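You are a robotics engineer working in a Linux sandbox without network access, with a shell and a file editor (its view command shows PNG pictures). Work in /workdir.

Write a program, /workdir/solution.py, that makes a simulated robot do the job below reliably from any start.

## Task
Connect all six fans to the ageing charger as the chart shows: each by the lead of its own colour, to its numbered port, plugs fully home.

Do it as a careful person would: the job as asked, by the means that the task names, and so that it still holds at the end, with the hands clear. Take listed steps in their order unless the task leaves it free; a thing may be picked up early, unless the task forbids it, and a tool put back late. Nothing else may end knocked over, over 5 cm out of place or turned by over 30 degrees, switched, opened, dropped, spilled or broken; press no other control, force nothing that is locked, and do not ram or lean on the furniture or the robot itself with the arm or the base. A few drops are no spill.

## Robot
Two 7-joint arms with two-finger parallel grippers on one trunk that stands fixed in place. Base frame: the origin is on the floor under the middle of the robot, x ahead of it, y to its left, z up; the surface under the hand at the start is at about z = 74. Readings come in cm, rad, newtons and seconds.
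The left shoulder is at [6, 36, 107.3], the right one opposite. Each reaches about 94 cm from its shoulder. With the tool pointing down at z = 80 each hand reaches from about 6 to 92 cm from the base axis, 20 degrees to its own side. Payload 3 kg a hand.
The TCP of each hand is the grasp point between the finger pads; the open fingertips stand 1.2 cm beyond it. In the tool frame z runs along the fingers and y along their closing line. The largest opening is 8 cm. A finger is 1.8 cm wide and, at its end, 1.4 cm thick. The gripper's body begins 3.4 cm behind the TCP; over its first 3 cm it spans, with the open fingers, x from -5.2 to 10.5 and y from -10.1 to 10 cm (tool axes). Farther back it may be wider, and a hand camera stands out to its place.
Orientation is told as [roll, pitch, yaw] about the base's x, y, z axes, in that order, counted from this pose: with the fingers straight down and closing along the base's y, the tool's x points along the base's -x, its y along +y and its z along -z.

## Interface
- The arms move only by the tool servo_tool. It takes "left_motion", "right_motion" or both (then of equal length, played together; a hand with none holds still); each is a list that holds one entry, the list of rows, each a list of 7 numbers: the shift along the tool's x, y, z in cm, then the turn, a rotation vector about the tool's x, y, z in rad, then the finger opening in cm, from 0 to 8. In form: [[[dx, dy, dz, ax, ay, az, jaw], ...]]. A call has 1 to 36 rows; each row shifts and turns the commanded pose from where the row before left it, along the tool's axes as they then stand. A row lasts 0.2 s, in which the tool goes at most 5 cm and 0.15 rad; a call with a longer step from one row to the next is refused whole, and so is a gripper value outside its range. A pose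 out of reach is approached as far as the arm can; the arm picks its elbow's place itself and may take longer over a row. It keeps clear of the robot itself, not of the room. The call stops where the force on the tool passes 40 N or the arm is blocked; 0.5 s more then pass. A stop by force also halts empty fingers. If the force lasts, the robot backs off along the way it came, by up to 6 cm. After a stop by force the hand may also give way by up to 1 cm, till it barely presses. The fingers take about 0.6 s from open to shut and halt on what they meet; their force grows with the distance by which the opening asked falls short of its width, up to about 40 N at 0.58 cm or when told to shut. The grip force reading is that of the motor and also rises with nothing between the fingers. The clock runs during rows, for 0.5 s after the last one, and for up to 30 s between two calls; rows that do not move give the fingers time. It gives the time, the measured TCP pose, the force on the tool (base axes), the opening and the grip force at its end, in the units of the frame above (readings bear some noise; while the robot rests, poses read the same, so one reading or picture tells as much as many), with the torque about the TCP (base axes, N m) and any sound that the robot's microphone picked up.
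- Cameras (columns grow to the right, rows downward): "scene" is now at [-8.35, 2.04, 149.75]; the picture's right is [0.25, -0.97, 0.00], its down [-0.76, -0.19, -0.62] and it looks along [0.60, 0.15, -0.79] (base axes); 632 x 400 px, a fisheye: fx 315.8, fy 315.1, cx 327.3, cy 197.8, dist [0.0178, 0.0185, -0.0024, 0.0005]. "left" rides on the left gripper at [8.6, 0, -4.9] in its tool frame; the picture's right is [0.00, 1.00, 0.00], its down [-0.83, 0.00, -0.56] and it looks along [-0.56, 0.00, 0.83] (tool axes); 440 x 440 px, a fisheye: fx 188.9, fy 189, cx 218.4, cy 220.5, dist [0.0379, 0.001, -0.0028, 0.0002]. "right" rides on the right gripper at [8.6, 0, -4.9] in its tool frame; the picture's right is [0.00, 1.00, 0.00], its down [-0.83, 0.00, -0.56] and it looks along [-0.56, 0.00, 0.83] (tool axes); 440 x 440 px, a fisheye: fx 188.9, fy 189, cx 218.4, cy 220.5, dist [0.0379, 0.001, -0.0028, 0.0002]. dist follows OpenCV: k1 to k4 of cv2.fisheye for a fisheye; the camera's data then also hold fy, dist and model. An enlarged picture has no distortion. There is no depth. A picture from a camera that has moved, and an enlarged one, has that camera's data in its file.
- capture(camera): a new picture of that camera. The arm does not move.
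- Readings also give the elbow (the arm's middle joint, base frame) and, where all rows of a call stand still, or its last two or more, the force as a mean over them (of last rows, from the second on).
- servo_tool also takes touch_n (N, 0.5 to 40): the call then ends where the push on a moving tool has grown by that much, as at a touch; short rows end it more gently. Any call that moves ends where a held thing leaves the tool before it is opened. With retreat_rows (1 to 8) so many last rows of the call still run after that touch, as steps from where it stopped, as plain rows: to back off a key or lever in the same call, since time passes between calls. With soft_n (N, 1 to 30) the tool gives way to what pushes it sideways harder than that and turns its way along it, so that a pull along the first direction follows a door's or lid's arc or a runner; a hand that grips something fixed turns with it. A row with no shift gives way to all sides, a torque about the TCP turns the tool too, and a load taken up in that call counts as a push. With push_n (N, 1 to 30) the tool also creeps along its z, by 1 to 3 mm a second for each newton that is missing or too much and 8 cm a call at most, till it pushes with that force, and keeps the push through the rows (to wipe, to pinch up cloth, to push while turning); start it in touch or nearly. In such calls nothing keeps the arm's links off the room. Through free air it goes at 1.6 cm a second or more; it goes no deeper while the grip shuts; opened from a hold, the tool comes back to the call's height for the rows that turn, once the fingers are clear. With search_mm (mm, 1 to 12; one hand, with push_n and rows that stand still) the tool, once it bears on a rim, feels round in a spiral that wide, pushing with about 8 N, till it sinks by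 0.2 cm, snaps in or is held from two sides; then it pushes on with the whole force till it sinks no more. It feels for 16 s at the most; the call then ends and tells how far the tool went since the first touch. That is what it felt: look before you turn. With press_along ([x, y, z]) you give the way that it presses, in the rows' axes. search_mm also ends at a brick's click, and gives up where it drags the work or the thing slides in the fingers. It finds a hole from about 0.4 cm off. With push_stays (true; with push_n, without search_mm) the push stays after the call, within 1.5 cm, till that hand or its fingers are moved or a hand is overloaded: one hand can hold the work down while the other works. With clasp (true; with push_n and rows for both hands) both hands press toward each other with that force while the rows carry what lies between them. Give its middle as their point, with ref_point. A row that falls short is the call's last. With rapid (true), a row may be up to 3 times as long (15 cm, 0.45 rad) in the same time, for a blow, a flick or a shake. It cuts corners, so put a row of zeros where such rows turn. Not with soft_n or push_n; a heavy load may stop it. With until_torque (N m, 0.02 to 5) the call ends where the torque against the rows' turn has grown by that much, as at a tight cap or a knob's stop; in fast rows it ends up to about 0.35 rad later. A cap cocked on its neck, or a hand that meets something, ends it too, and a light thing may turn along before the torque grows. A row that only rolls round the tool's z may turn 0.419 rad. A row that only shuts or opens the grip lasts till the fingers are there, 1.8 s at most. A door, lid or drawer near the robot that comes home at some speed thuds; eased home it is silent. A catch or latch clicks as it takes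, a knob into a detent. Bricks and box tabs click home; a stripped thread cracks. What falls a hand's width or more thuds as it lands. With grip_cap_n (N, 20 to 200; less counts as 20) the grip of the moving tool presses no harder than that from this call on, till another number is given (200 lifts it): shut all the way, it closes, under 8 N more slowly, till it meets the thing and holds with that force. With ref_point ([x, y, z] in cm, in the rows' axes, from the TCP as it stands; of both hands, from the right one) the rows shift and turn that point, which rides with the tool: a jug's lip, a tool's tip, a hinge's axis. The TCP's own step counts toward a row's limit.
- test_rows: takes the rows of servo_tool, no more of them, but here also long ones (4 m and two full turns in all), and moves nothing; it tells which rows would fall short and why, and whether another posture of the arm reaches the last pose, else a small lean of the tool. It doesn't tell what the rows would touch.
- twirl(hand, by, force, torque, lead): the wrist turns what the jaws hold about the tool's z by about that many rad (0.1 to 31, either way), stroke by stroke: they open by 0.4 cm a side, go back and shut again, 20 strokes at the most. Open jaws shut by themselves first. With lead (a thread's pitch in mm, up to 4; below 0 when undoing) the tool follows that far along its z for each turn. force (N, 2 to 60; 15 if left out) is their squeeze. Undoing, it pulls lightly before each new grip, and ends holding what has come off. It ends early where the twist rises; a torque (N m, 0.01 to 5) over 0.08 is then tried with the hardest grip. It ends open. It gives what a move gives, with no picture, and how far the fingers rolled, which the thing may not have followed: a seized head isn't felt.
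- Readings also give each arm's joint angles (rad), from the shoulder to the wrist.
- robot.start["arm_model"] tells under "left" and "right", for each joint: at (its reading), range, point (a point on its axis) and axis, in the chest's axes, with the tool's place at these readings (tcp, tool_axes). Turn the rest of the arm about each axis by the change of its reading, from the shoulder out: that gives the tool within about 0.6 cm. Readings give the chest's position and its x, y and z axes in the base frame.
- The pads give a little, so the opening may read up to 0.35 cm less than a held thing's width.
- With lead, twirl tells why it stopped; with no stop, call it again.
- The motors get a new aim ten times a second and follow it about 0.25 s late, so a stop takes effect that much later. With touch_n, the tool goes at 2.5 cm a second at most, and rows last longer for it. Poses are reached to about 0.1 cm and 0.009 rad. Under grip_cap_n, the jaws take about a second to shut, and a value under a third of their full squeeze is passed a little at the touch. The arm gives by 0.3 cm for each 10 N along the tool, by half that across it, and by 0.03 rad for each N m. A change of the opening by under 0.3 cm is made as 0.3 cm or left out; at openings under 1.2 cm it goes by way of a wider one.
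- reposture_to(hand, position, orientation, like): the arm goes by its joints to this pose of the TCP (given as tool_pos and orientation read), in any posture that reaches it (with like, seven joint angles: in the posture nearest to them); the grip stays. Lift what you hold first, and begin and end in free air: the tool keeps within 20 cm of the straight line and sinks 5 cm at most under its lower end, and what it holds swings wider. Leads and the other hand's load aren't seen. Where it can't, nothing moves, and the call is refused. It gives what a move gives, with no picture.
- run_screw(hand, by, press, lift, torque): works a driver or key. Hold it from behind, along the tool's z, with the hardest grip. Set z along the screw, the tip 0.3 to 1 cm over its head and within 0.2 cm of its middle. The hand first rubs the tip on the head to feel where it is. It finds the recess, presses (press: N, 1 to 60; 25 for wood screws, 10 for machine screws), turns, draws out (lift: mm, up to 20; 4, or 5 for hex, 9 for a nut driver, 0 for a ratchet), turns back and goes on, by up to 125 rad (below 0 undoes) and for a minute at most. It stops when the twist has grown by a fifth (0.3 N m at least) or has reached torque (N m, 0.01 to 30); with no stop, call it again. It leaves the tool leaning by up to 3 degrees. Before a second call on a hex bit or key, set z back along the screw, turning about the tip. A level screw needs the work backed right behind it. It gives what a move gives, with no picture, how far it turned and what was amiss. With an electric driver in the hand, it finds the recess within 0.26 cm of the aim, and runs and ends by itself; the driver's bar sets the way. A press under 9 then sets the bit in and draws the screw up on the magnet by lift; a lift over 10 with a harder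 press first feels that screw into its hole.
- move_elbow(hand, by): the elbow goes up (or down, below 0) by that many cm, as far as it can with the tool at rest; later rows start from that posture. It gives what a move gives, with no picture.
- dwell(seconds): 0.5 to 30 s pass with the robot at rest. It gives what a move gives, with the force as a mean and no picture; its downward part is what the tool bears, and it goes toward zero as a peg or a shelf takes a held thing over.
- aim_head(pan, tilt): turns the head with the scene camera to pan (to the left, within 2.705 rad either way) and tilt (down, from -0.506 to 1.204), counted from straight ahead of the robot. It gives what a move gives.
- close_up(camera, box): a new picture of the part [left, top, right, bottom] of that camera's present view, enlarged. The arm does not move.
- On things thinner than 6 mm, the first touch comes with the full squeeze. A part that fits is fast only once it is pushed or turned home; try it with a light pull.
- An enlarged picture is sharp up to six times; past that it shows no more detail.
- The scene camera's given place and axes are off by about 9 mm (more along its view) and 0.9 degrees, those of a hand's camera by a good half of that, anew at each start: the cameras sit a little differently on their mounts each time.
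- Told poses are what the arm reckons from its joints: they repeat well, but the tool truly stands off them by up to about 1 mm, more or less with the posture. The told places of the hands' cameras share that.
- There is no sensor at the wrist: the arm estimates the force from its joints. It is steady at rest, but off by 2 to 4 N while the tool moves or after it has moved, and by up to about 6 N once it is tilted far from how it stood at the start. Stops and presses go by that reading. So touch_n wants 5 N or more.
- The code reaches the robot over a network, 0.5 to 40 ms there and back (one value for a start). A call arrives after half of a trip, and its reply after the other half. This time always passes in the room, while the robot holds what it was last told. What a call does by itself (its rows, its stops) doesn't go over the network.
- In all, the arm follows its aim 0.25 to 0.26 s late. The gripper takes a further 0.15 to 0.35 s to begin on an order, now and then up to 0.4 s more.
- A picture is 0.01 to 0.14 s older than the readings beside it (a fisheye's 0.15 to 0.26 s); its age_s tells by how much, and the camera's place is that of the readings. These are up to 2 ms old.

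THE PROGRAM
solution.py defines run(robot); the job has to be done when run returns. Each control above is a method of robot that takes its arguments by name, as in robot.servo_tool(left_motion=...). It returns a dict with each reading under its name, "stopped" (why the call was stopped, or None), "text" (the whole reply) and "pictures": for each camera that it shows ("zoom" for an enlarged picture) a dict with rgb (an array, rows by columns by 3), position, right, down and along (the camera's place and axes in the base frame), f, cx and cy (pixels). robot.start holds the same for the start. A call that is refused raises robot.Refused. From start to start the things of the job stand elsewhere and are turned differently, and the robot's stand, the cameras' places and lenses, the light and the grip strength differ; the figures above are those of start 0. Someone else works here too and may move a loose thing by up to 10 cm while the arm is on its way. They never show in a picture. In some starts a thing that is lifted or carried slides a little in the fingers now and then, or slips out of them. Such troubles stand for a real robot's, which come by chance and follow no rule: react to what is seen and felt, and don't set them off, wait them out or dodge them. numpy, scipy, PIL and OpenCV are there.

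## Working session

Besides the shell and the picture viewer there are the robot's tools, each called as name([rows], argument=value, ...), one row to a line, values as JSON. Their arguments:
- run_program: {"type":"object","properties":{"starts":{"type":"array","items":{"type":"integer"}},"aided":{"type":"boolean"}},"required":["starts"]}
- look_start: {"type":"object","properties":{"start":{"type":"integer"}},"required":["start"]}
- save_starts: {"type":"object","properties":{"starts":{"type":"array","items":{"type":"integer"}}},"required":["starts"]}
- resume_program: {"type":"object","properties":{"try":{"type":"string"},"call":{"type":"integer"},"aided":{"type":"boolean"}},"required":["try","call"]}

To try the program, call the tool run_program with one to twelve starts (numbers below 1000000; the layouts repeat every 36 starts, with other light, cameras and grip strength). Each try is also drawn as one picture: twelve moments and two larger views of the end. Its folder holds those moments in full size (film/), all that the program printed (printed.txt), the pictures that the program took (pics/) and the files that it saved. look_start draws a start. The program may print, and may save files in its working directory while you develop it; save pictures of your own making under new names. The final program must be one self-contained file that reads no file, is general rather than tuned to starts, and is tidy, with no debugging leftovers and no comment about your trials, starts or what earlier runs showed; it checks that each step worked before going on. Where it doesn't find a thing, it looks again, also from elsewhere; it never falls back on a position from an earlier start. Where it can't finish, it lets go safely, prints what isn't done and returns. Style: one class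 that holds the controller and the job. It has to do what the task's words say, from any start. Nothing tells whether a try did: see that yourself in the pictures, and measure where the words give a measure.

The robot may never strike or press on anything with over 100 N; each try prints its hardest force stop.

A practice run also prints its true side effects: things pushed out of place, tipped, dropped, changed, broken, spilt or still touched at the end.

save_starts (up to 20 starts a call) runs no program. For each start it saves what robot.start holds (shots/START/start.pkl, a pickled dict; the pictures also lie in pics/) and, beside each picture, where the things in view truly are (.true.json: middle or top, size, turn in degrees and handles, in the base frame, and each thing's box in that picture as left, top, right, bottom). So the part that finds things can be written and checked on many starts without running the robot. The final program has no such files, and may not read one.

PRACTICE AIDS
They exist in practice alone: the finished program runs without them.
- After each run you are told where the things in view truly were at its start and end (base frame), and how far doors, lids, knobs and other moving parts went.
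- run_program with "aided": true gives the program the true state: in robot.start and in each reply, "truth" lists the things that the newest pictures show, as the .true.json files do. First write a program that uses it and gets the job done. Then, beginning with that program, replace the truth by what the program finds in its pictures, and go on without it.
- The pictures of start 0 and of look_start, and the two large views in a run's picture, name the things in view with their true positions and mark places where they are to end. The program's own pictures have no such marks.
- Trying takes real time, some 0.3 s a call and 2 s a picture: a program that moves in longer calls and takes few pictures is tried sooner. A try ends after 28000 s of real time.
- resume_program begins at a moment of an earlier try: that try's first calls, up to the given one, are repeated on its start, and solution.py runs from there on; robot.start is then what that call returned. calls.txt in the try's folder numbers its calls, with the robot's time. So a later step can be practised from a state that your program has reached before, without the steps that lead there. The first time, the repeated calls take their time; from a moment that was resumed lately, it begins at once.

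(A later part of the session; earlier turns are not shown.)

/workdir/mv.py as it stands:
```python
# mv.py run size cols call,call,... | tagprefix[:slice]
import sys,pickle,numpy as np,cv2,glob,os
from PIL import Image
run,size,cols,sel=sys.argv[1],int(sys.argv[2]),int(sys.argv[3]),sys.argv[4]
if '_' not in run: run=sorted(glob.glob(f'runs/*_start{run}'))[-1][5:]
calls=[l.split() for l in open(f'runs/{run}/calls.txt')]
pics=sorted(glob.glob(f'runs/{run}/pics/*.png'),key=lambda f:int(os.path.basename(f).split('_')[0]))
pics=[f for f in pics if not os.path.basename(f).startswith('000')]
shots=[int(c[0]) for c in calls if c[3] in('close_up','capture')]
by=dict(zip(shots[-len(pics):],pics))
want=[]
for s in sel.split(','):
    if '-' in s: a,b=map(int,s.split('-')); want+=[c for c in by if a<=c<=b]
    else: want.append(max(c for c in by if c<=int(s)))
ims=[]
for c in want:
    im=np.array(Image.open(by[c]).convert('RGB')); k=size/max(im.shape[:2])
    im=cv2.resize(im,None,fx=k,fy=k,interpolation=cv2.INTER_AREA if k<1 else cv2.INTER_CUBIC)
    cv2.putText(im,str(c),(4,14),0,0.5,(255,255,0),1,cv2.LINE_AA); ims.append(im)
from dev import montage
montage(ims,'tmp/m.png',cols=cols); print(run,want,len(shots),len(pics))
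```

run_program(starts=[514,550,586,622,658,523,559,521,557,515,509,545])

```text
start 514: the program ran to its end; ended at 702 s after 546 calls; force stops 0; side effects: none; picture: runs/068_start514/film.png
truly, at the start (base frame, cm): blue charge lead middle [45.5, 21.7, 74.2]; blue wide plug middle [57.1, 13.9, 74.4], turned -116.0 degrees; blue narrow plug middle [58.8, 17.5, 74.4], turned -116.0 degrees; yellow charge lead middle [43.0, 8.3, 74.2]; yellow wide plug middle [56.7, 5.8, 74.4], turned -92.0 degrees; yellow narrow plug middle [56.8, 9.7, 74.4], turned -92.0 degrees; green charge lead middle [44.1, -1.9, 74.3]; green wide plug middle [58.2, -2.3, 74.4], turned -86.0 degrees; green narrow plug middle [57.3, 1.4, 74.4], turned -74.0 degrees; purple charge lead middle [45.0, -8.0, 74.2]; purple wide plug middle [58.2, -9.9, 74.4], turned -93.0 degrees; purple narrow plug middle [57.9, -13.7, 74.4], turned -101.0 degrees; white charge lead middle [44.2, -27.0, 74.2]; white wide plug middle [55.1, -18.4, 74.4], turned -60.0 degrees; white narrow plug middle [57.1, -21.8, 74.4], turned -60.0 degrees; pink charge lead middle [45.5, -41.6, 74.2]
truly, at the end (base frame, cm): blue charge lead middle [49.6, 8.7, 76.1]; blue wide plug middle [61.7, -3.5, 78.0], turned -90.0 degrees; blue narrow plug middle [61.9, 20.5, 79.0], turned -90.0 degrees; yellow charge lead middle [49.7, 1.6, 75.9]; yellow wide plug middle [61.7, -9.4, 78.0], turned -93.0 degrees; yellow narrow plug middle [61.9, 13.5, 79.0], turned -90.0 degrees; green charge lead middle [49.8, -1.2, 75.8]; green wide plug middle [61.7, -0.4, 78.0], turned -91.0 degrees; green narrow plug middle [61.9, 6.5, 79.0], turned -90.0 degrees; purple charge lead middle [50.4, -13.7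, 75.7]; purple wide plug middle [61.7, -15.5, 78.0], turned -88.0 degrees; purple narrow plug middle [61.9, -22.5, 79.0], turned -90.0 degrees; white charge lead middle [49.5, -18.3, 76.0]; white wide plug middle [61.7, -6.6, 78.0], turned -87.0 degrees; white narrow plug middle [61.9, -29.5, 79.0], turned -90.0 degrees; pink charge lead middle [49.7, -24.6, 75.9]
All six fans are connected as the chart shows.
seated 12 attempts 17 real 1055

start 550: the program ran to its end; ended at 900 s after 686 calls; force stops 0; side effects: none; picture: runs/068_start550/film.png
truly, at the start (base frame, cm): blue charge lead middle [45.5, 21.7, 74.2]; blue wide plug middle [57.1, 13.9, 74.4], turned -116.0 degrees; blue narrow plug middle [58.8, 17.5, 74.4], turned -116.0 degrees; yellow charge lead middle [43.0, 8.3, 74.2]; yellow wide plug middle [56.7, 5.7, 74.4], turned -92.0 degrees; yellow narrow plug middle [56.8, 9.7, 74.4], turned -92.0 degrees; green charge lead middle [44.1, -1.9, 74.3]; green wide plug middle [58.2, -2.3, 74.4], turned -86.0 degrees; green narrow plug middle [57.3, 1.4, 74.4], turned -74.0 degrees; purple charge lead middle [45.0, -8.1, 74.2]; purple wide plug middle [58.2, -9.9, 74.4], turned -93.0 degrees; purple narrow plug middle [57.9, -13.7, 74.4], turned -101.0 degrees; white charge lead middle [44.2, -27.1, 74.2]; white wide plug middle [55.1, -18.4, 74.4], turned -60.0 degrees; white narrow plug middle [57.1, -21.8, 74.4], turned -60.0 degrees; pink charge lead middle [45.5, -41.6, 74.2]
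truly, at the end (base frame, cm): blue charge lead middle [49.6, 8.7, 76.1]; blue wide plug middle [61.8, -3.5, 78.0], turned -90.0 degrees; blue narrow plug middle [61.9, 20.5, 79.0], turned -90.0 degrees; yellow charge lead middle [49.6, 1.8, 75.9]; yellow wide plug middle [61.7, -9.6, 78.0], turned -88.0 degrees; yellow narrow plug middle [61.9, 13.4, 79.0], turned -90.0 degrees; green charge lead middle [50.2, -1.9, 75.9]; green wide plug middle [61.7, -0.5, 78.0], turned -90.0 degrees; green narrow plug middle [61.9, 6.4, 79.0], turned -89.0 degrees; purple charge lead middle [50.4, -13.7, 75.6]; purple wide plug middle [61.7, -15.5, 78.0], turned -89.0 degrees; purple narrow plug middle [61.9, -22.4, 79.0], turned -91.0 degrees; white charge lead middle [49.8, -17.6, 75.9]; white wide plug middle [61.7, -6.6, 78.0], turned -86.0 degrees; white narrow plug middle [61.9, -29.5, 79.0], turned -90.0 degrees; pink charge lead middle [52.6, -24.1, 76.6]
All six fans are connected as the chart shows.
seated 12 attempts 21 real 1251

start 586: the program ran to its end; ended at 1174 s after 867 calls; force stops 0; side effects: none; picture: runs/068_start586/film.png
truly, at the start (base frame, cm): blue charge lead middle [45.5, 21.7, 74.2]; blue wide plug middle [57.1, 13.9, 74.4], turned -116.0 degrees; blue narrow plug middle [58.8, 17.5, 74.4], turned -116.0 degrees; yellow charge lead middle [43.0, 8.3, 74.2]; yellow wide plug middle [56.7, 5.8, 74.4], turned -92.0 degrees; yellow narrow plug middle [56.8, 9.7, 74.4], turned -92.0 degrees; green charge lead middle [44.1, -1.9, 74.3]; green wide plug middle [58.2, -2.3, 74.4], turned -86.0 degrees; green narrow plug middle [57.3, 1.4, 74.4], turned -74.0 degrees; purple charge lead middle [45.0, -8.0, 74.2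]; purple wide plug middle [58.2, -9.9, 74.4], turned -93.0 degrees; purple narrow plug middle [57.9, -13.7, 74.4], turned -101.0 degrees; white charge lead middle [44.2, -27.0, 74.2]; white wide plug middle [55.1, -18.4, 74.4], turned -60.0 degrees; white narrow plug middle [57.1, -21.8, 74.4], turned -60.0 degrees; pink charge lead middle [45.5, -41.6, 74.2]
truly, at the end (base frame, cm): blue charge lead middle [49.7, 8.4, 76.0]; blue wide plug middle [61.7, -3.6, 78.0], turned -86.0 degrees; blue narrow plug middle [61.9, 20.5, 79.0], turned -89.0 degrees; yellow charge lead middle [49.7, 1.9, 75.7]; yellow wide plug middle [61.7, -9.5, 77.9], turned -90.0 degrees; yellow narrow plug middle [61.9, 13.5, 79.0], turned -90.0 degrees; green charge lead middle [51.6, 0.2, 76.0]; green wide plug middle [61.8, -0.5, 78.0], turned -90.0 degrees; green narrow plug middle [61.9, 6.6, 79.0], turned -90.0 degrees; purple charge lead middle [51.5, -12.4, 75.7]; purple wide plug middle [61.7, -15.5, 78.0], turned -89.0 degrees; purple narrow plug middle [61.9, -22.4, 79.0], turned -91.0 degrees; white charge lead middle [49.9, -17.3, 75.9]; white wide plug middle [61.7, -6.5, 77.9], turned -90.0 degrees; white narrow plug middle [61.9, -29.5, 79.0], turned -91.0 degrees; pink charge lead middle [53.4, -24.4, 76.7]
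All six fans are connected as the chart shows.
seated 12 attempts 27 real 1595

start 622: the program ran to its end; ended at 1006 s after 748 calls; force stops 0; side effects: none; picture: runs/068_start622/film.png
truly, at the start (base frame, cm): blue charge lead middle [45.5, 21.7, 74.2]; blue wide plug middle [57.1, 13.9, 74.4], turned -116.0 degrees; blue narrow plug middle [58.8, 17.5, 74.4], turned -116.0 degrees; yellow charge lead middle [43.0, 8.3, 74.2]; yellow wide plug middle [56.7, 5.8, 74.4], turned -92.0 degrees; yellow narrow plug middle [56.8, 9.7, 74.4], turned -92.0 degrees; green charge lead middle [44.1, -1.9, 74.3]; green wide plug middle [58.2, -2.3, 74.4], turned -86.0 degrees; green narrow plug middle [57.3, 1.4, 74.4], turned -74.0 degrees; purple charge lead middle [45.0, -8.0, 74.2]; purple wide plug middle [58.2, -9.9, 74.4], turned -93.0 degrees; purple narrow plug middle [57.9, -13.7, 74.4], turned -101.0 degrees; white charge lead middle [44.2, -27.0, 74.2]; white wide plug middle [55.1, -18.4, 74.4], turned -60.0 degrees; white narrow plug middle [57.1, -21.8, 74.4], turned -60.0 degrees; pink charge lead middle [45.5, -41.6, 74.2]
truly, at the end (base frame, cm): blue charge lead middle [49.6, 8.7, 76.0]; blue wide plug middle [61.7, -3.5, 78.0], turned -89.0 degrees; blue narrow plug middle [61.9, 20.5, 79.0], turned -90.0 degrees; yellow charge lead middle [49.7, 1.9, 75.8]; yellow wide plug middle [61.7, -9.5, 77.9], turned -90.0 degrees; yellow narrow plug middle [61.9, 13.5, 79.0], turned -90.0 degrees; green charge lead middle [51.1, 0.1, 75.8]; green wide plug middle [61.7, -0.5, 78.0], turned -90.0 degrees; green narrow plug middle [61.9, 6.5, 79.0], turned -90.0 degrees; purple charge lead middle [51.6, -12.2, 75.6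]; purple wide plug middle [61.7, -15.5, 78.0], turned -90.0 degrees; purple narrow plug middle [61.9, -22.4, 79.0], turned -91.0 degrees; white charge lead middle [49.8, -17.5, 75.8]; white wide plug middle [61.7, -6.5, 78.0], turned -88.0 degrees; white narrow plug middle [61.9, -29.4, 79.0], turned -92.0 degrees; pink charge lead middle [52.9, -25.0, 76.7]
All six fans are connected as the chart shows.
seated 12 attempts 23 real 1365

start 658: the program ran to its end; ended at 897 s after 686 calls; force stops 0; side effects: none; picture: runs/068_start658/film.png
truly, at the start (base frame, cm): blue charge lead middle [45.5, 21.7, 74.2]; blue wide plug middle [57.1, 13.9, 74.4], turned -116.0 degrees; blue narrow plug middle [58.8, 17.5, 74.4], turned -116.0 degrees; yellow charge lead middle [43.0, 8.3, 74.2]; yellow wide plug middle [56.7, 5.7, 74.4], turned -92.0 degrees; yellow narrow plug middle [56.8, 9.7, 74.4], turned -92.0 degrees; green charge lead middle [44.1, -1.9, 74.3]; green wide plug middle [58.2, -2.3, 74.4], turned -86.0 degrees; green narrow plug middle [57.3, 1.4, 74.4], turned -74.0 degrees; purple charge lead middle [45.0, -8.1, 74.2]; purple wide plug middle [58.2, -9.9, 74.4], turned -93.0 degrees; purple narrow plug middle [57.9, -13.7, 74.4], turned -101.0 degrees; white charge lead middle [44.2, -27.1, 74.2]; white wide plug middle [55.1, -18.4, 74.4], turned -60.0 degrees; white narrow plug middle [57.1, -21.8, 74.4], turned -60.0 degrees; pink charge lead middle [45.5, -41.6, 74.2]
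truly, at the end (base frame, cm): blue charge lead middle [49.9, 9.1, 76.0]; blue wide plug middle [61.7, -3.6, 78.0], turned -86.0 degrees; blue narrow plug middle [61.9, 20.5, 79.0], turned -90.0 degrees; yellow charge lead middle [49.6, 1.8, 75.8]; yellow wide plug middle [61.7, -9.4, 78.0], turned -94.0 degrees; yellow narrow plug middle [61.9, 13.5, 79.0], turned -90.0 degrees; green charge lead middle [51.5, -0.5, 76.3]; green wide plug middle [61.8, -0.5, 78.0], turned -90.0 degrees; green narrow plug middle [61.9, 6.6, 79.0], turned -90.0 degrees; purple charge lead middle [50.1, -14.3, 75.7]; purple wide plug middle [61.7, -15.5, 78.0], turned -89.0 degrees; purple narrow plug middle [61.9, -22.5, 79.0], turned -90.0 degrees; white charge lead middle [49.9, -17.7, 75.9]; white wide plug middle [61.7, -6.6, 78.0], turned -88.0 degrees; white narrow plug middle [61.9, -29.5, 79.0], turned -90.0 degrees; pink charge lead middle [52.8, -24.9, 76.8]
All six fans are connected as the chart shows.
seated 12 attempts 21 real 1260

start 523: the program ran to its end; ended at 923 s after 696 calls; force stops 1, the hardest at 40 N; side effects: none; picture: runs/068_start523/film.png
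truly, at the start (base frame, cm): blue charge lead middle [45.2, 13.5, 74.2]; blue wide plug middle [58.3, 8.9, 74.4], turned -101.0 degrees; blue narrow plug middle [59.1, 12.8, 74.4], turned -101.0 degrees; yellow charge lead middle [53.4, 13.4, 74.3]; yellow wide plug middle [67.0, 14.3, 74.4], turned -79.0 degrees; yellow narrow plug middle [66.2, 18.2, 74.4], turned -79.0 degrees; green charge lead middle [57.5, -0.3, 74.3]; green wide plug middle [69.7, 6.3, 74.4], turned -54.0 degrees; green narrow plug middle [67.3, 9.6, 74.4], turned -54.0 degrees; purple charge lead middle [52.4, -3.1, 74.3]; purple wide plug middle [66.2, -5.0, 74.4], turned -106.0 degrees; purple narrow plug middle [65.1, -8.9, 74.4], turned -105.0 degrees; white charge lead middle [48.2, -15.9, 74.3]; white wide plug middle [62.1, -13.0, 74.4], turned -88.0 degrees; white narrow plug middle [61.8, -16.9, 74.4], turned -90.0 degrees; pink charge lead middle [47.8, -19.5, 74.3]
truly, at the end (base frame, cm): blue charge lead middle [60.3, 12.2, 75.9]; blue wide plug middle [71.8, 1.5, 78.0], turned -90.0 degrees; blue narrow plug middle [71.9, 25.5, 79.0], turned -90.0 degrees; yellow charge lead middle [60.2, 7.0, 75.9]; yellow wide plug middle [71.8, -4.5, 78.0], turned -90.0 degrees; yellow narrow plug middle [71.9, 18.5, 79.0], turned -90.0 degrees; green charge lead middle [59.4, 9.9, 76.0]; green wide plug middle [71.7, 4.5, 78.0], turned -90.0 degrees; green narrow plug middle [71.9, 11.4, 79.0], turned -90.0 degrees; purple charge lead middle [58.5, -13.8, 75.6]; purple wide plug middle [71.7, -10.6, 78.0], turned -86.0 degrees; purple narrow plug middle [71.9, -17.5, 79.0], turned -90.0 degrees; white charge lead middle [59.7, -12.9, 75.7]; white wide plug middle [71.7, -1.5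, 78.0], turned -90.0 degrees; white narrow plug middle [71.9, -24.5, 78.9], turned -90.0 degrees; pink charge lead middle [62.6, -19.4, 77.0]
All six fans are connected as the chart shows.
seated 12 attempts 22 real 1329

start 559: the program ran to its end; ended at 743 s after 550 calls; force stops 0; side effects: none; picture: runs/068_start559/film.png
truly, at the start (base frame, cm): blue charge lead middle [45.2, 13.5, 74.2]; blue wide plug middle [58.3, 8.8, 74.4], turned -101.0 degrees; blue narrow plug middle [59.1, 12.8, 74.4], turned -101.0 degrees; yellow charge lead middle [53.4, 13.4, 74.3]; yellow wide plug middle [67.0, 14.2, 74.4], turned -79.0 degrees; yellow narrow plug middle [66.2, 18.2, 74.4], turned -79.0 degrees; green charge lead middle [57.5, -0.3, 74.3]; green wide plug middle [69.7, 6.3, 74.4], turned -54.0 degrees; green narrow plug middle [67.3, 9.5, 74.4], turned -54.0 degrees; purple charge lead middle [52.4, -3.1, 74.3]; purple wide plug middle [66.2, -5.0, 74.4], turned -106.0 degrees; purple narrow plug middle [65.1, -9.0, 74.4], turned -105.0 degrees; white charge lead middle [48.2, -15.9, 74.3]; white wide plug middle [62.1, -13.0, 74.4], turned -88.0 degrees; white narrow plug middle [61.8, -16.9, 74.4], turned -90.0 degrees; pink charge lead middle [47.8, -19.5, 74.3]
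truly, at the end (base frame, cm): blue charge lead middle [59.6, 13.2, 76.0]; blue wide plug middle [71.7, 1.4, 78.0], turned -88.0 degrees; blue narrow plug middle [71.9, 25.5, 79.0], turned -90.0 degrees; yellow charge lead middle [59.5, 8.2, 76.0]; yellow wide plug middle [71.8, -4.5, 78.0], turned -90.0 degrees; yellow narrow plug middle [71.9, 18.5, 79.0], turned -90.0 degrees; green charge lead middle [60.3, 2.9, 75.8]; green wide plug middle [71.8, 4.5, 78.0], turned -90.0 degrees; green narrow plug middle [71.9, 11.5, 79.0], turned -90.0 degrees; purple charge lead middle [59.3, -10.5, 75.7]; purple wide plug middle [71.7, -10.6, 78.0], turned -87.0 degrees; purple narrow plug middle [71.9, -17.5, 79.0], turned -90.0 degrees; white charge lead middle [63.4, -18.7, 77.3]; white wide plug middle [71.7, -1.6, 78.0], turned -88.0 degrees; white narrow plug middle [71.9, -24.5, 79.0], turned -90.0 degrees; pink charge lead middle [62.8, -19.5, 76.1]
All six fans are connected as the chart shows.
seated 12 attempts 17 real 1131

start 521: the program ran to its end; ended at 643 s after 501 calls; force stops 0; side effects: none; picture: runs/068_start521/film.png
truly, at the start (base frame, cm): blue charge lead middle [37.3, 18.9, 74.1]; blue wide plug middle [50.7, 22.6, 74.4], turned -66.0 degrees; blue narrow plug middle [49.1, 26.3, 74.4], turned -66.0 degrees; yellow charge lead middle [46.6, 16.9, 74.2]; yellow wide plug middle [60.3, 19.8, 74.4], turned -70.0 degrees; yellow narrow plug middle [58.9, 23.5, 74.4], turned -70.0 degrees; green charge lead middle [48.9, 7.4, 74.2]; green wide plug middle [62.0, 2.6, 74.4], turned -102.0 degrees; green narrow plug middle [62.8, 6.6, 74.4], turned -102.0 degrees; purple charge lead middle [48.8, -7.0, 74.2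]; purple wide plug middle [61.9, -2.1, 74.4], turned -78.0 degrees; purple narrow plug middle [62.7, -6.0, 74.4], turned -80.0 degrees; white charge lead middle [49.1, -5.9, 74.3]; white wide plug middle [61.1, -12.8, 74.4], turned -125.0 degrees; white narrow plug middle [58.8, -16.0, 74.4], turned -125.0 degrees; pink charge lead middle [45.0, -19.5, 74.2]
truly, at the end (base frame, cm): blue charge lead middle [54.6, 17.3, 76.2]; blue wide plug middle [66.7, 6.6, 78.0], turned -93.0 degrees; blue narrow plug middle [66.9, 30.5, 79.0], turned -90.0 degrees; yellow charge lead middle [54.7, 13.2, 76.2]; yellow wide plug middle [66.8, 0.5, 78.0], turned -90.0 degrees; yellow narrow plug middle [66.9, 23.5, 79.0], turned -90.0 degrees; green charge lead middle [53.5, 14.1, 75.7]; green wide plug middle [66.7, 9.6, 78.0], turned -94.0 degrees; green narrow plug middle [66.9, 16.4, 79.0], turned -90.0 degrees; purple charge lead middle [54.1, -9.6, 75.4]; purple wide plug middle [66.7, -5.6, 78.0], turned -86.0 degrees; purple narrow plug middle [66.9, -12.5, 79.0], turned -90.0 degrees; white charge lead middle [56.3, -10.9, 76.4]; white wide plug middle [66.7, 3.5, 78.0], turned -90.0 degrees; white narrow plug middle [66.9, -19.5, 79.0], turned -90.0 degrees; pink charge lead middle [54.7, -14.8, 76.2]
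All six fans are connected as the chart shows.
seated 12 attempts 14 real 983

start 557: the program ran to its end; ended at 701 s after 550 calls; force stops 0; side effects: none; picture: runs/068_start557/film.png
truly, at the start (base frame, cm): blue charge lead middle [37.3, 18.9, 74.1]; blue wide plug middle [50.7, 22.6, 74.4], turned -66.0 degrees; blue narrow plug middle [49.1, 26.3, 74.4], turned -66.0 degrees; yellow charge lead middle [46.6, 16.9, 74.2]; yellow wide plug middle [60.3, 19.8, 74.4], turned -70.0 degrees; yellow narrow plug middle [58.9, 23.5, 74.4], turned -70.0 degrees; green charge lead middle [48.9, 7.4, 74.2]; green wide plug middle [62.0, 2.6, 74.4], turned -102.0 degrees; green narrow plug middle [62.8, 6.6, 74.4], turned -102.0 degrees; purple charge lead middle [48.8, -7.0, 74.2]; purple wide plug middle [61.9, -2.1, 74.4], turned -78.0 degrees; purple narrow plug middle [62.7, -6.0, 74.4], turned -80.0 degrees; white charge lead middle [49.1, -5.9, 74.3]; white wide plug middle [61.1, -12.8, 74.4], turned -125.0 degrees; white narrow plug middle [58.8, -16.0, 74.4], turned -125.0 degrees; pink charge lead middle [45.0, -19.5, 74.2]
truly, at the end (base frame, cm): blue charge lead middle [54.6, 18.5, 76.3]; blue wide plug middle [66.8, 6.5, 78.0], turned -90.0 degrees; blue narrow plug middle [66.9, 30.5, 79.0], turned -90.0 degrees; yellow charge lead middle [54.5, 12.2, 76.2]; yellow wide plug middle [66.8, 0.5, 78.0], turned -90.0 degrees; yellow narrow plug middle [66.9, 23.5, 79.0], turned -90.0 degrees; green charge lead middle [53.4, 12.7, 75.8]; green wide plug middle [66.7, 9.5, 78.0], turned -91.0 degrees; green narrow plug middle [66.9, 16.5, 79.0], turned -90.0 degrees; purple charge lead middle [53.9, -9.2, 75.7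]; purple wide plug middle [66.7, -5.5, 77.8], turned -90.0 degrees; purple narrow plug middle [66.9, -12.5, 79.0], turned -90.0 degrees; white charge lead middle [55.9, -10.8, 76.4]; white wide plug middle [66.7, 3.5, 78.0], turned -92.0 degrees; white narrow plug middle [66.9, -19.5, 79.0], turned -90.0 degrees; pink charge lead middle [54.7, -14.7, 76.2]
All six fans are connected as the chart shows.
seated 12 attempts 15 real 1021

start 515: the program ran to its end; ended at 634 s after 480 calls; force stops 0; side effects: none; picture: runs/068_start515/film.png
truly, at the start (base frame, cm): blue charge lead middle [40.9, 30.3, 74.2]; blue wide plug middle [53.5, 24.4, 74.4], turned -107.0 degrees; blue narrow plug middle [54.6, 28.3, 74.4], turned -107.0 degrees; yellow charge lead middle [45.6, 21.6, 74.3]; yellow wide plug middle [58.6, 18.7, 74.4], turned -103.0 degrees; yellow narrow plug middle [59.5, 22.6, 74.4], turned -103.0 degrees; green charge lead middle [44.4, 13.1, 74.2]; green wide plug middle [57.2, 7.6, 74.4], turned -105.0 degrees; green narrow plug middle [58.2, 11.4, 74.4], turned -105.0 degrees; purple charge lead middle [48.5, -1.9, 74.2]; purple wide plug middle [62.4, -0.7, 74.4], turned -93.0 degrees; purple narrow plug middle [62.0, -4.6, 74.4], turned -95.0 degrees; white charge lead middle [46.1, -7.1, 74.3]; white wide plug middle [59.4, -11.7, 74.4], turned -116.0 degrees; white narrow plug middle [57.3, -15.2, 74.4], turned -118.0 degrees; pink charge lead middle [41.2, -28.1, 74.2]
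truly, at the end (base frame, cm): blue charge lead middle [54.5, 18.6, 76.2]; blue wide plug middle [66.7, 6.6, 78.0], turned -94.0 degrees; blue narrow plug middle [66.9, 30.5, 79.0], turned -90.0 degrees; yellow charge lead middle [56.0, 12.4, 76.5]; yellow wide plug middle [66.7, 0.5, 78.0], turned -90.0 degrees; yellow narrow plug middle [66.9, 23.5, 79.0], turned -90.0 degrees; green charge lead middle [53.6, 14.6, 75.7]; green wide plug middle [66.7, 9.5, 78.0], turned -92.0 degrees; green narrow plug middle [66.9, 16.5, 79.0], turned -90.0 degrees; purple charge lead middle [58.4, -5.6, 76.0]; purple wide plug middle [66.7, -5.6, 78.1], turned -86.0 degrees; purple narrow plug middle [66.9, -12.5, 79.0], turned -90.0 degrees; white charge lead middle [54.6, -7.9, 76.0]; white wide plug middle [66.8, 3.5, 78.0], turned -90.0 degrees; white narrow plug middle [66.9, -19.5, 79.0], turned -90.0 degrees; pink charge lead middle [54.6, -14.9, 76.1]
All six fans are connected as the chart shows.
seated 12 attempts 14 real 898

start 509: the program ran to its end; ended at 579 s after 451 calls; force stops 0; side effects: none; picture: runs/068_start509/film.png
truly, at the start (base frame, cm): blue charge lead middle [37.8, 14.4, 74.2]; blue wide plug middle [51.6, 12.6, 74.4], turned -89.0 degrees; blue narrow plug middle [51.5, 16.6, 74.4], turned -89.0 degrees; yellow charge lead middle [40.9, -1.6, 74.2]; yellow wide plug middle [54.8, -0.5, 74.4], turned -77.0 degrees; yellow narrow plug middle [53.9, 3.4, 74.4], turned -77.0 degrees; green charge lead middle [40.3, -10.5, 74.4]; green wide plug middle [54.0, -10.5, 74.4], turned -90.0 degrees; green narrow plug middle [53.7, -6.5, 74.4], turned -85.0 degrees; purple charge lead middle [43.2, -13.0, 74.3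]; purple wide plug middle [57.3, -14.5, 74.4], turned -98.0 degrees; purple narrow plug middle [55.9, -18.0, 74.4], turned -106.0 degrees; white charge lead middle [43.5, -16.2, 74.5]; white wide plug middle [56.7, -22.8, 74.4], turned -124.0 degrees; white narrow plug middle [52.8, -25.0, 74.4], turned -116.0 degrees; pink charge lead middle [38.3, -41.7, 74.2]
truly, at the end (base frame, cm): blue charge lead middle [49.6, 3.9, 76.2]; blue wide plug middle [61.8, -8.5, 78.0], turned -90.0 degrees; blue narrow plug middle [61.9, 15.6, 79.0], turned -90.0 degrees; yellow charge lead middle [49.6, -2.6, 76.0]; yellow wide plug middle [61.7, -14.5, 77.9], turned -90.0 degrees; yellow narrow plug middle [61.9, 8.6, 79.0], turned -90.0 degrees; green charge lead middle [48.4, -1.7, 75.8]; green wide plug middle [61.7, -5.4, 78.0], turned -92.0 degrees; green narrow plug middle [61.9, 1.5, 79.0], turned -90.0 degrees; purple charge lead middle [48.6, -23.3, 75.6]; purple wide plug middle [61.7, -20.6, 78.0], turned -87.0 degrees; purple narrow plug middle [61.9, -27.5, 79.0], turned -90.0 degrees; white charge lead middle [49.5, -23.0, 76.0]; white wide plug middle [61.7, -11.5, 78.0], turned -90.0 degrees; white narrow plug middle [61.9, -34.5, 79.0], turned -90.0 degrees; pink charge lead middle [49.7, -29.7, 76.2]
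All six fans are connected as the chart shows.
seated 12 attempts 12 real 889

start 545: the program ran to its end; ended at 577 s after 458 calls; force stops 0; side effects: none; picture: runs/068_start545/film.png
truly, at the start (base frame, cm): blue charge lead middle [37.8, 14.4, 74.2]; blue wide plug middle [51.6, 12.6, 74.4], turned -89.0 degrees; blue narrow plug middle [51.5, 16.6, 74.4], turned -89.0 degrees; yellow charge lead middle [40.9, -1.6, 74.2]; yellow wide plug middle [54.8, -0.5, 74.4], turned -77.0 degrees; yellow narrow plug middle [53.9, 3.4, 74.4], turned -77.0 degrees; green charge lead middle [40.3, -10.5, 74.4]; green wide plug middle [54.0, -10.5, 74.4], turned -90.0 degrees; green narrow plug middle [53.7, -6.5, 74.4], turned -85.0 degrees; purple charge lead middle [43.2, -13.0, 74.3]; purple wide plug middle [57.3, -14.5, 74.4], turned -98.0 degrees; purple narrow plug middle [55.9, -18.0, 74.4], turned -106.0 degrees; white charge lead middle [43.5, -16.2, 74.5]; white wide plug middle [56.7, -22.8, 74.4], turned -124.0 degrees; white narrow plug middle [52.8, -25.0, 74.4], turned -116.0 degrees; pink charge lead middle [38.3, -41.7, 74.2]
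truly, at the end (base frame, cm): blue charge lead middle [49.6, 3.8, 76.2]; blue wide plug middle [61.8, -8.5, 78.0], turned -90.0 degrees; blue narrow plug middle [61.9, 15.5, 79.0], turned -90.0 degrees; yellow charge lead middle [49.6, -2.6, 76.0]; yellow wide plug middle [61.8, -14.5, 78.0], turned -90.0 degrees; yellow narrow plug middle [61.9, 8.5, 79.0], turned -90.0 degrees; green charge lead middle [48.4, -1.8, 75.8]; green wide plug middle [61.7, -5.5, 78.0], turned -92.0 degrees; green narrow plug middle [61.9, 1.5, 79.0], turned -90.0 degrees; purple charge lead middle [48.6, -23.4, 75.6]; purple wide plug middle [61.7, -20.5, 77.9], turned -90.0 degrees; purple narrow plug middle [61.9, -27.6, 79.0], turned -90.0 degrees; white charge lead middle [49.5, -23.0, 76.0]; white wide plug middle [61.7, -11.5, 77.9], turned -90.0 degrees; white narrow plug middle [61.9, -34.5, 79.0], turned -90.0 degrees; pink charge lead middle [49.7, -29.8, 76.2]
All six fans are connected as the chart shows.
seated 12 attempts 12 real 853
```

```bash
cd /workdir; grep -n -B12 -A8 "LIMIT" runs/068_start523/notes.txt | cut -c1-220; grep "seat ('pink', 'narrow')" runs/067_start406/notes.txt; grep -c pressing runs/068_*/notes.txt; grep topple runs/068_*/notes.txt
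```

```text
89-235 #178 step -0.4 [-0.655 -0.07   0.024] 0.0 [-9.6 -0.1  2.9] False
90-236 #179 step -0.15 [-0.445 -0.04   0.017] 0.002 [-10.8   1.4   3.1] False
91-237 #180 step 0.1 [-0.355 -0.029 -0.002] 0.003 [-15.6  -0.2   3.9] False
92-238 #181 step 0.35 [ 0.055 -0.019  0.014] 0.003 [-12.3   0.4   4.7] True
93-239 #182 step 0.6 [ 0.065 -0.019  0.014] 0.005 [-18.4   0.7   5.9] True
94-239 #182 push [np.float64(0.06540410508681797), np.float64(18.400629872313242)] [ 0.065 -0.019  0.014] [-18.4   0.7   5.9] snap
95-243 #186 pads [0. 0.]
96-243 #186 ===== ('blue', 'wide') 119.93 139.81
97-252 #194 inspect ('blue', 'wide') left 0.791 [-14.596  11.914   0.412] [-0.031 -0.013 -0.173]
98-252 #194 grip (np.float64(4.05), -1.8, np.float64(0.13), np.float64(2.42), np.True_, array([0.031, 0.   , 0.   ]))
99-252 #194 entry None
100-258 #197 down [ 0.022 -0.054  0.02 ] [ 0.034 -0.021  0.178]
101:259 #198 stopped stopped in row 1 ( LIMIT None
102-259 #198 took 0.4 [ 1.669  0.    -1.198]
103-259 #198 unhook 0.0
104-261 #199 lay [-16.38   12.224   1.397] -0.173
105-270 #206 pads [0. 0.]
106-270 #206 ===== ('blue', 'wide') 132.39 139.8
107-278 #214 inspect ('blue', 'wide') left 0.905 [-13.947  11.039   0.622] [ 0.142  0.062 -0.279]
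108-278 #214 grip (np.float64(2.96), 0.2, np.float64(0.52), np.float64(2.5), False, array([-0.142,  0.   ,  0.   ]))
109-282 #216 anchor [-17.25  11.75] 3.25 False
699 #528 seat ('pink', 'narrow') 1.0 [0.002 0.135 0.025] [-0.014  0.011 -0.004]
986 #747 seat ('pink', 'narrow') 1.0 [-0.073  0.213  0.002] [-0.017 -0.003 -0.174]
1066 #809 seat ('pink', 'narrow') 1.0 [-0.255 -0.012  0.037] [-0.014 -0.025  0.003]
1110 #842 seat ('pink', 'narrow') 1.0 [-0.241 -0.043  0.046] [-0.016 -0.019  0.016]
1154 #875 seat ('pink', 'narrow') 1.0 [-0.304 -0.049  0.049] [-0.022 -0.018  0.01 ]
1200 #909 seat ('pink', 'narrow') 1.0 [-0.317  0.054  0.14 ] [-0.02  -0.013  0.007]
1245 #942 seat ('pink', 'narrow') 1.0 [-0.317  0.068 -0.081] [-0.035 -0.018  0.005]
1308 #990 seat ('pink', 'narrow') 1.0 [-0.205 -0.016 -0.096] [-0.048 -0.018  0.012]
runs/068_start509/notes.txt:3
runs/068_start514/notes.txt:0
runs/068_start515/notes.txt:0
runs/068_start521/notes.txt:2
runs/068_start523/notes.txt:2
runs/068_start545/notes.txt:3
runs/068_start550/notes.txt:2
runs/068_start557/notes.txt:4
runs/068_start559/notes.txt:1
runs/068_start586/notes.txt:5
runs/068_start622/notes.txt:1
runs/068_start658/notes.txt:1
runs/068_start515/notes.txt:370 #292 topple 1.0 0.73 [(np.True_, True), (False, False)]
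runs/068_start523/notes.txt:760 #582 topple -1.0 -4.796 [(np.True_, False), (np.True_, False)]
runs/068_start550/notes.txt:90 #68 topple -1.0 -0.068 [(False, True), (False, True)]
runs/068_start586/notes.txt:422 #340 topple -1.0 -2.469 [(np.True_, True), (False, True)]
runs/068_start586/notes.txt:453 #361 topple -1.0 -1.585 [(np.True_, True), (False, False)]
runs/068_start586/notes.txt:707 #548 topple -1.0 -2.148 [(np.True_, True), (np.True_, True)]
runs/068_start586/notes.txt:862 #652 topple -1.0 1.098 [(np.True_, True), (np.True_, False)]
runs/068_start586/notes.txt:896 #673 topple 1.0 0.222 [(np.True_, True), (np.True_, True)]
runs/068_start586/notes.txt:961 #715 topple -1.0 -0.553 [(np.True_, True), (np.True_, True)]
runs/068_start622/notes.txt:430 #342 topple -1.0 -1.893 [(np.True_, True), (False, True)]
runs/068_start622/notes.txt:461 #363 topple -1.0 -1.966 [(np.True_, True), (False, False)]
runs/068_start622/notes.txt:647 #504 topple -1.0 -1.994 [(np.True_, True), (False, True)]
runs/068_start622/notes.txt:835 #633 topple -1.0 -3.195 [(np.True_, True), (np.True_, True)]
runs/068_start658/notes.txt:735 #572 topple 1.0 2.625 [(np.True_, True), (np.True_, True)]
```

```bash
cd /workdir && sed -n '/#724 push/,$p' runs/067_start406/notes.txt | cut -c1-200 | head -90; python3 mv.py 067_start406 700 2 528,747,809,990
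```

```text
954 #724 push [np.float64(-0.27700386330276267), np.float64(20.30549436086845)] [-0.204 -0.02  -0.09 ] [-20.3  -3.6   3.2] snap
959 #729 pads [0. 0.]
968 #734 seat ('green', 'narrow') 1.0 [ 0.07  -0.073  0.012] [-0.024 -0.     0.003]
968 #734 seat ('blue', 'narrow') 1.0 [ 0.08  -0.002  0.009] [ 0.005 -0.06  -0.01 ]
968 #734 seat ('yellow', 'narrow') 1.0 [ 0.07  -0.014 -0.051] [-0.012  0.007  0.003]
977 #739 seat ('white', 'wide') 1.0 [ 0.007 -0.012 -0.057] [-0.038  0.009  0.051]
977 #739 seat ('green', 'wide') 0.99 [ 0.05  -0.002  0.04 ] [-0.057 -0.058 -0.01 ]
977 #739 seat ('blue', 'wide') 1.0 [ 0.013  0.007 -0.064] [-0.023  0.004  0.066]
981 #743 seat ('pink', 'wide') 1.0 [-0.11   0.015 -0.055] [-0.024 -0.01   0.015]
981 #743 seat ('purple', 'wide') 1.0 [-0.044  0.007  0.031] [ 0.056 -0.036  0.098]
981 #743 seat ('yellow', 'wide') 1.0 [ 0.004  0.016 -0.   ] [0.017 0.001 0.021]
986 #747 seat ('pink', 'narrow') 1.0 [-0.073  0.213  0.002] [-0.017 -0.003 -0.174]
986 #747 seat ('purple', 'narrow') 1.0 [0.005 0.036 0.125] [ 0.045 -0.042 -0.028]
986 #747 seat ('white', 'narrow') 1.0 [-0.008  0.177  0.001] [ 0.006 -0.034 -0.009]
992 #751 pressing ('pink', 'wide')
994 #752 step -0.25 [-0.265 -0.054 -0.013] -0.001 [-1.2  0.2  0.3] False
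995 #753 step 0.0 [-0.095 -0.044 -0.043] 0.0 [-5.4  0.4  0.1] False
996 #754 step 0.25 [-0.085  0.026 -0.053] 0.003 [-10.1  -1.2   0.5] False
998 #755 step 0.5 [0.075 0.015 0.017] 0.005 [-12.7  -0.2   1.9] False
999 #756 step 0.75 [ 0.075  0.035 -0.063] 0.009 [-21.3  -1.2   3.9] False
1000 #757 step 1.0 [ 0.085  0.015 -0.033] 0.012 [-26.2  -0.3   4.4] False
1001 #758 step 1.25 [ 0.105  0.025 -0.023] 0.017 [-33.3  -1.    5.2] False
1001 #758 push [np.float64(0.07527728161841488), np.float64(33.3014937152557)] [ 0.105  0.025 -0.023] [-33.3  -1.    5.2] None
1006 #763 pads [0. 0.]
1011 #767 pressing ('purple', 'wide')
1013 #768 step -0.25 [-0.249  0.046 -0.023] -0.004 [-0.8 -0.4  0.4] False
1014 #769 step 0.0 [-0.029  0.006 -0.053] -0.002 [-3.6 -1.3  0. ] False
1016 #770 step 0.25 [ 0.001  0.016 -0.053] 0.002 [-9.  -1.4  0.3] False
1017 #771 step 0.5 [ 0.071  0.005 -0.023] 0.005 [-15.4  -1.9   1.6] False
1017 #771 push [np.float64(0.07066344561060642), np.float64(15.402894296356061)] [ 0.071  0.005 -0.023] [-15.4  -1.9   1.6] None
1021 #776 pads [0. 0.]
1027 #780 pressing ('pink', 'narrow')
1029 #781 step -0.25 [-0.171  0.065 -0.033] -0.003 [-0.9 -0.3  0.3] False
1030 #782 step 0.0 [-0.062  0.015 -0.093] 0.0 [-6.  -0.1  0.3] False
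1031 #783 step 0.25 [ 0.008  0.015 -0.063] 0.003 [-10.1   0.2   0.7] False
1032 #784 step 0.5 [ 0.048 -0.015 -0.143] 0.009 [-17.1  -0.3   2.2] False
1034 #785 step 0.75 [ 0.058 -0.015  0.017] 0.012 [-23.4  -1.    3.3] False
1035 #786 step 1.0 [ 0.088 -0.015 -0.033] 0.016 [-28.1  -1.5   3.8] False
1035 #786 push [np.float64(0.048442753684678985), np.float64(28.10226624212399)] [ 0.088 -0.015 -0.033] [-28.1  -1.5   3.8] None
1039 #791 pads [0. 0.]
1047 #796 seat ('green', 'narrow') 1.0 [ 0.086 -0.093 -0.02 ] [-0.023 -0.005  0.005]
1047 #796 seat ('blue', 'narrow') 1.0 [0.065 0.001 0.031] [-0.012 -0.066 -0.009]
1047 #796 seat ('yellow', 'narrow') 1.0 [ 0.072 -0.022 -0.085] [-0.018  0.011 -0.004]
1056 #801 seat ('white', 'wide') 1.0 [-0.011 -0.021 -0.05 ] [-0.041  0.009  0.053]
1056 #801 seat ('green', 'wide') 0.97 [ 0.036 -0.015  0.052] [-0.063 -0.064 -0.013]
1056 #801 seat ('blue', 'wide') 1.0 [-0.009 -0.004 -0.057] [-0.025  0.004  0.065]
1061 #805 seat ('pink', 'wide') 1.0 [ 0.05   0.049 -0.014] [-0.023  0.024 -0.001]
1061 #805 seat ('purple', 'wide') 1.0 [0.053 0.067 0.024] [-0.008 -0.004 -0.003]
1061 #805 seat ('yellow', 'wide') 1.0 [0.002 0.018 0.041] [0.003 0.006 0.023]
1066 #809 seat ('pink', 'narrow') 1.0 [-0.255 -0.012  0.037] [-0.014 -0.025  0.003]
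1066 #809 seat ('purple', 'narrow') 1.0 [0.024 0.045 0.085] [ 0.029 -0.027 -0.021]
1066 #809 seat ('white', 'narrow') 1.0 [0.007 0.158 0.014] [ 0.001 -0.037 -0.01 ]
1072 #813 pressing ('pink', 'narrow')
1073 #814 step -0.25 [-0.212 -0.055 -0.043] -0.002 [-1.4 -0.1  0.1] False
1074 #815 step 0.0 [ 0.039  0.055 -0.003] -0.002 [-3.5 -0.5  0.6] False
1076 #816 step 0.25 [ 0.058  0.005 -0.013] 0.003 [-10.7  -1.1   1. ] False
1077 #817 step 0.5 [ 0.058  0.005 -0.083] 0.007 [-15.5  -1.7   1.9] False
1078 #818 step 0.75 [ 0.078  0.015 -0.093] 0.011 [-20.3  -2.    2.4] False
1079 #819 step 1.0 [ 0.108 -0.005 -0.113] 0.017 [-27.4  -0.7   3.4] False
1079 #819 push [np.float64(0.05847339865440077), np.float64(27.401040795773117)] [ 0.108 -0.005 -0.113] [-27.4  -0.7   3.4] None
1084 #824 pads [0. 0.]
1092 #829 seat ('green', 'narrow') 1.0 [ 0.061 -0.073  0.018] [-0.013  0.001 -0.002]
1092 #829 seat ('blue', 'narrow') 1.0 [ 0.075 -0.024  0.032] [-0.003 -0.066 -0.014]
1092 #829 seat ('yellow', 'narrow') 1.0 [ 0.062 -0.02  -0.061] [-0.015  0.018 -0.001]
1100 #834 seat ('white', 'wide') 1.0 [ 0.009 -0.03  -0.036] [-0.035  0.008  0.05 ]
1100 #834 seat ('green', 'wide') 1.0 [ 0.058 -0.012  0.003] [-0.056 -0.038 -0.004]
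1100 #834 seat ('blue', 'wide') 1.0 [ 0.018 -0.017 -0.051] [-0.034  0.001  0.063]
1105 #838 seat ('pink', 'wide') 1.0 [ 0.063  0.038 -0.077] [-0.016  0.013  0.   ]
1105 #838 seat ('purple', 'wide') 1.0 [ 0.07   0.027 -0.071] [-0.044 -0.001 -0.006]
1105 #838 seat ('yellow', 'wide') 1.0 [ 0.015  0.024 -0.031] [0.024 0.002 0.023]
1110 #842 seat ('pink', 'narrow') 1.0 [-0.241 -0.043  0.046] [-0.016 -0.019  0.016]
1110 #842 seat ('purple', 'narrow') 1.0 [ 0.018 -0.     0.129] [ 0.03  -0.031 -0.024]
1110 #842 seat ('white', 'narrow') 1.0 [0.004 0.143 0.011] [-0.013 -0.02  -0.009]
1116 #846 pressing ('pink', 'narrow')
1118 #847 step -0.25 [-0.192  0.015 -0.003] 0.002 [-3.7 -0.8 -0.6] False
1119 #848 step 0.0 [-0.021  0.025 -0.013] 0.002 [-4.7  0.4  0.6] False
1120 #849 step 0.25 [ 0.039  0.045 -0.053] 0.007 [-11.1   0.    2.4] False
1121 #850 step 0.5 [ 0.048 -0.005 -0.093] 0.01 [-16.1   0.7   2.5] False
1122 #851 step 0.75 [ 0.088 -0.005 -0.123] 0.015 [-23.8  -0.3   2.5] False
1123 #852 step 1.0 [ 0.098 -0.025 -0.083] 0.021 [-29.4   0.9   2.4] False
1123 #852 push [np.float64(0.04845808204350893), np.float64(29.398585908773104)] [ 0.098 -0.025 -0.083] [-29.4   0.9   2.4] None
1128 #857 pads [0. 0.]
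1136 #862 seat ('green', 'narrow') 1.0 [ 0.052 -0.072  0.015] [-0.021  0.01  -0.006]
1136 #862 seat ('blue', 'narrow') 1.0 [ 0.058 -0.025  0.033] [-0.013 -0.051 -0.001]
1136 #862 seat ('yellow', 'narrow') 1.0 [ 0.047 -0.029 -0.035] [-0.012  0.014 -0.002]
1145 #867 seat ('white', 'wide') 1.0 [-0.003 -0.004  0.002] [-0.02   0.012  0.05 ]
1145 #867 seat ('green', 'wide') 1.0 [ 0.042 -0.001  0.062] [-0.061 -0.041 -0.004]
1145 #867 seat ('blue', 'wide') 1.0 [ 0.007  0.006 -0.017] [-0.034  0.009  0.064]
1149 #871 seat ('pink', 'wide') 1.0 [ 0.059  0.025 -0.066] [-0.014  0.014  0.001]
1149 #871 seat ('purple', 'wide') 1.0 [ 0.067  0.023 -0.051] [-0.027  0.003 -0.005]
067_start406 [528, 747, 809, 990] 256 134
```

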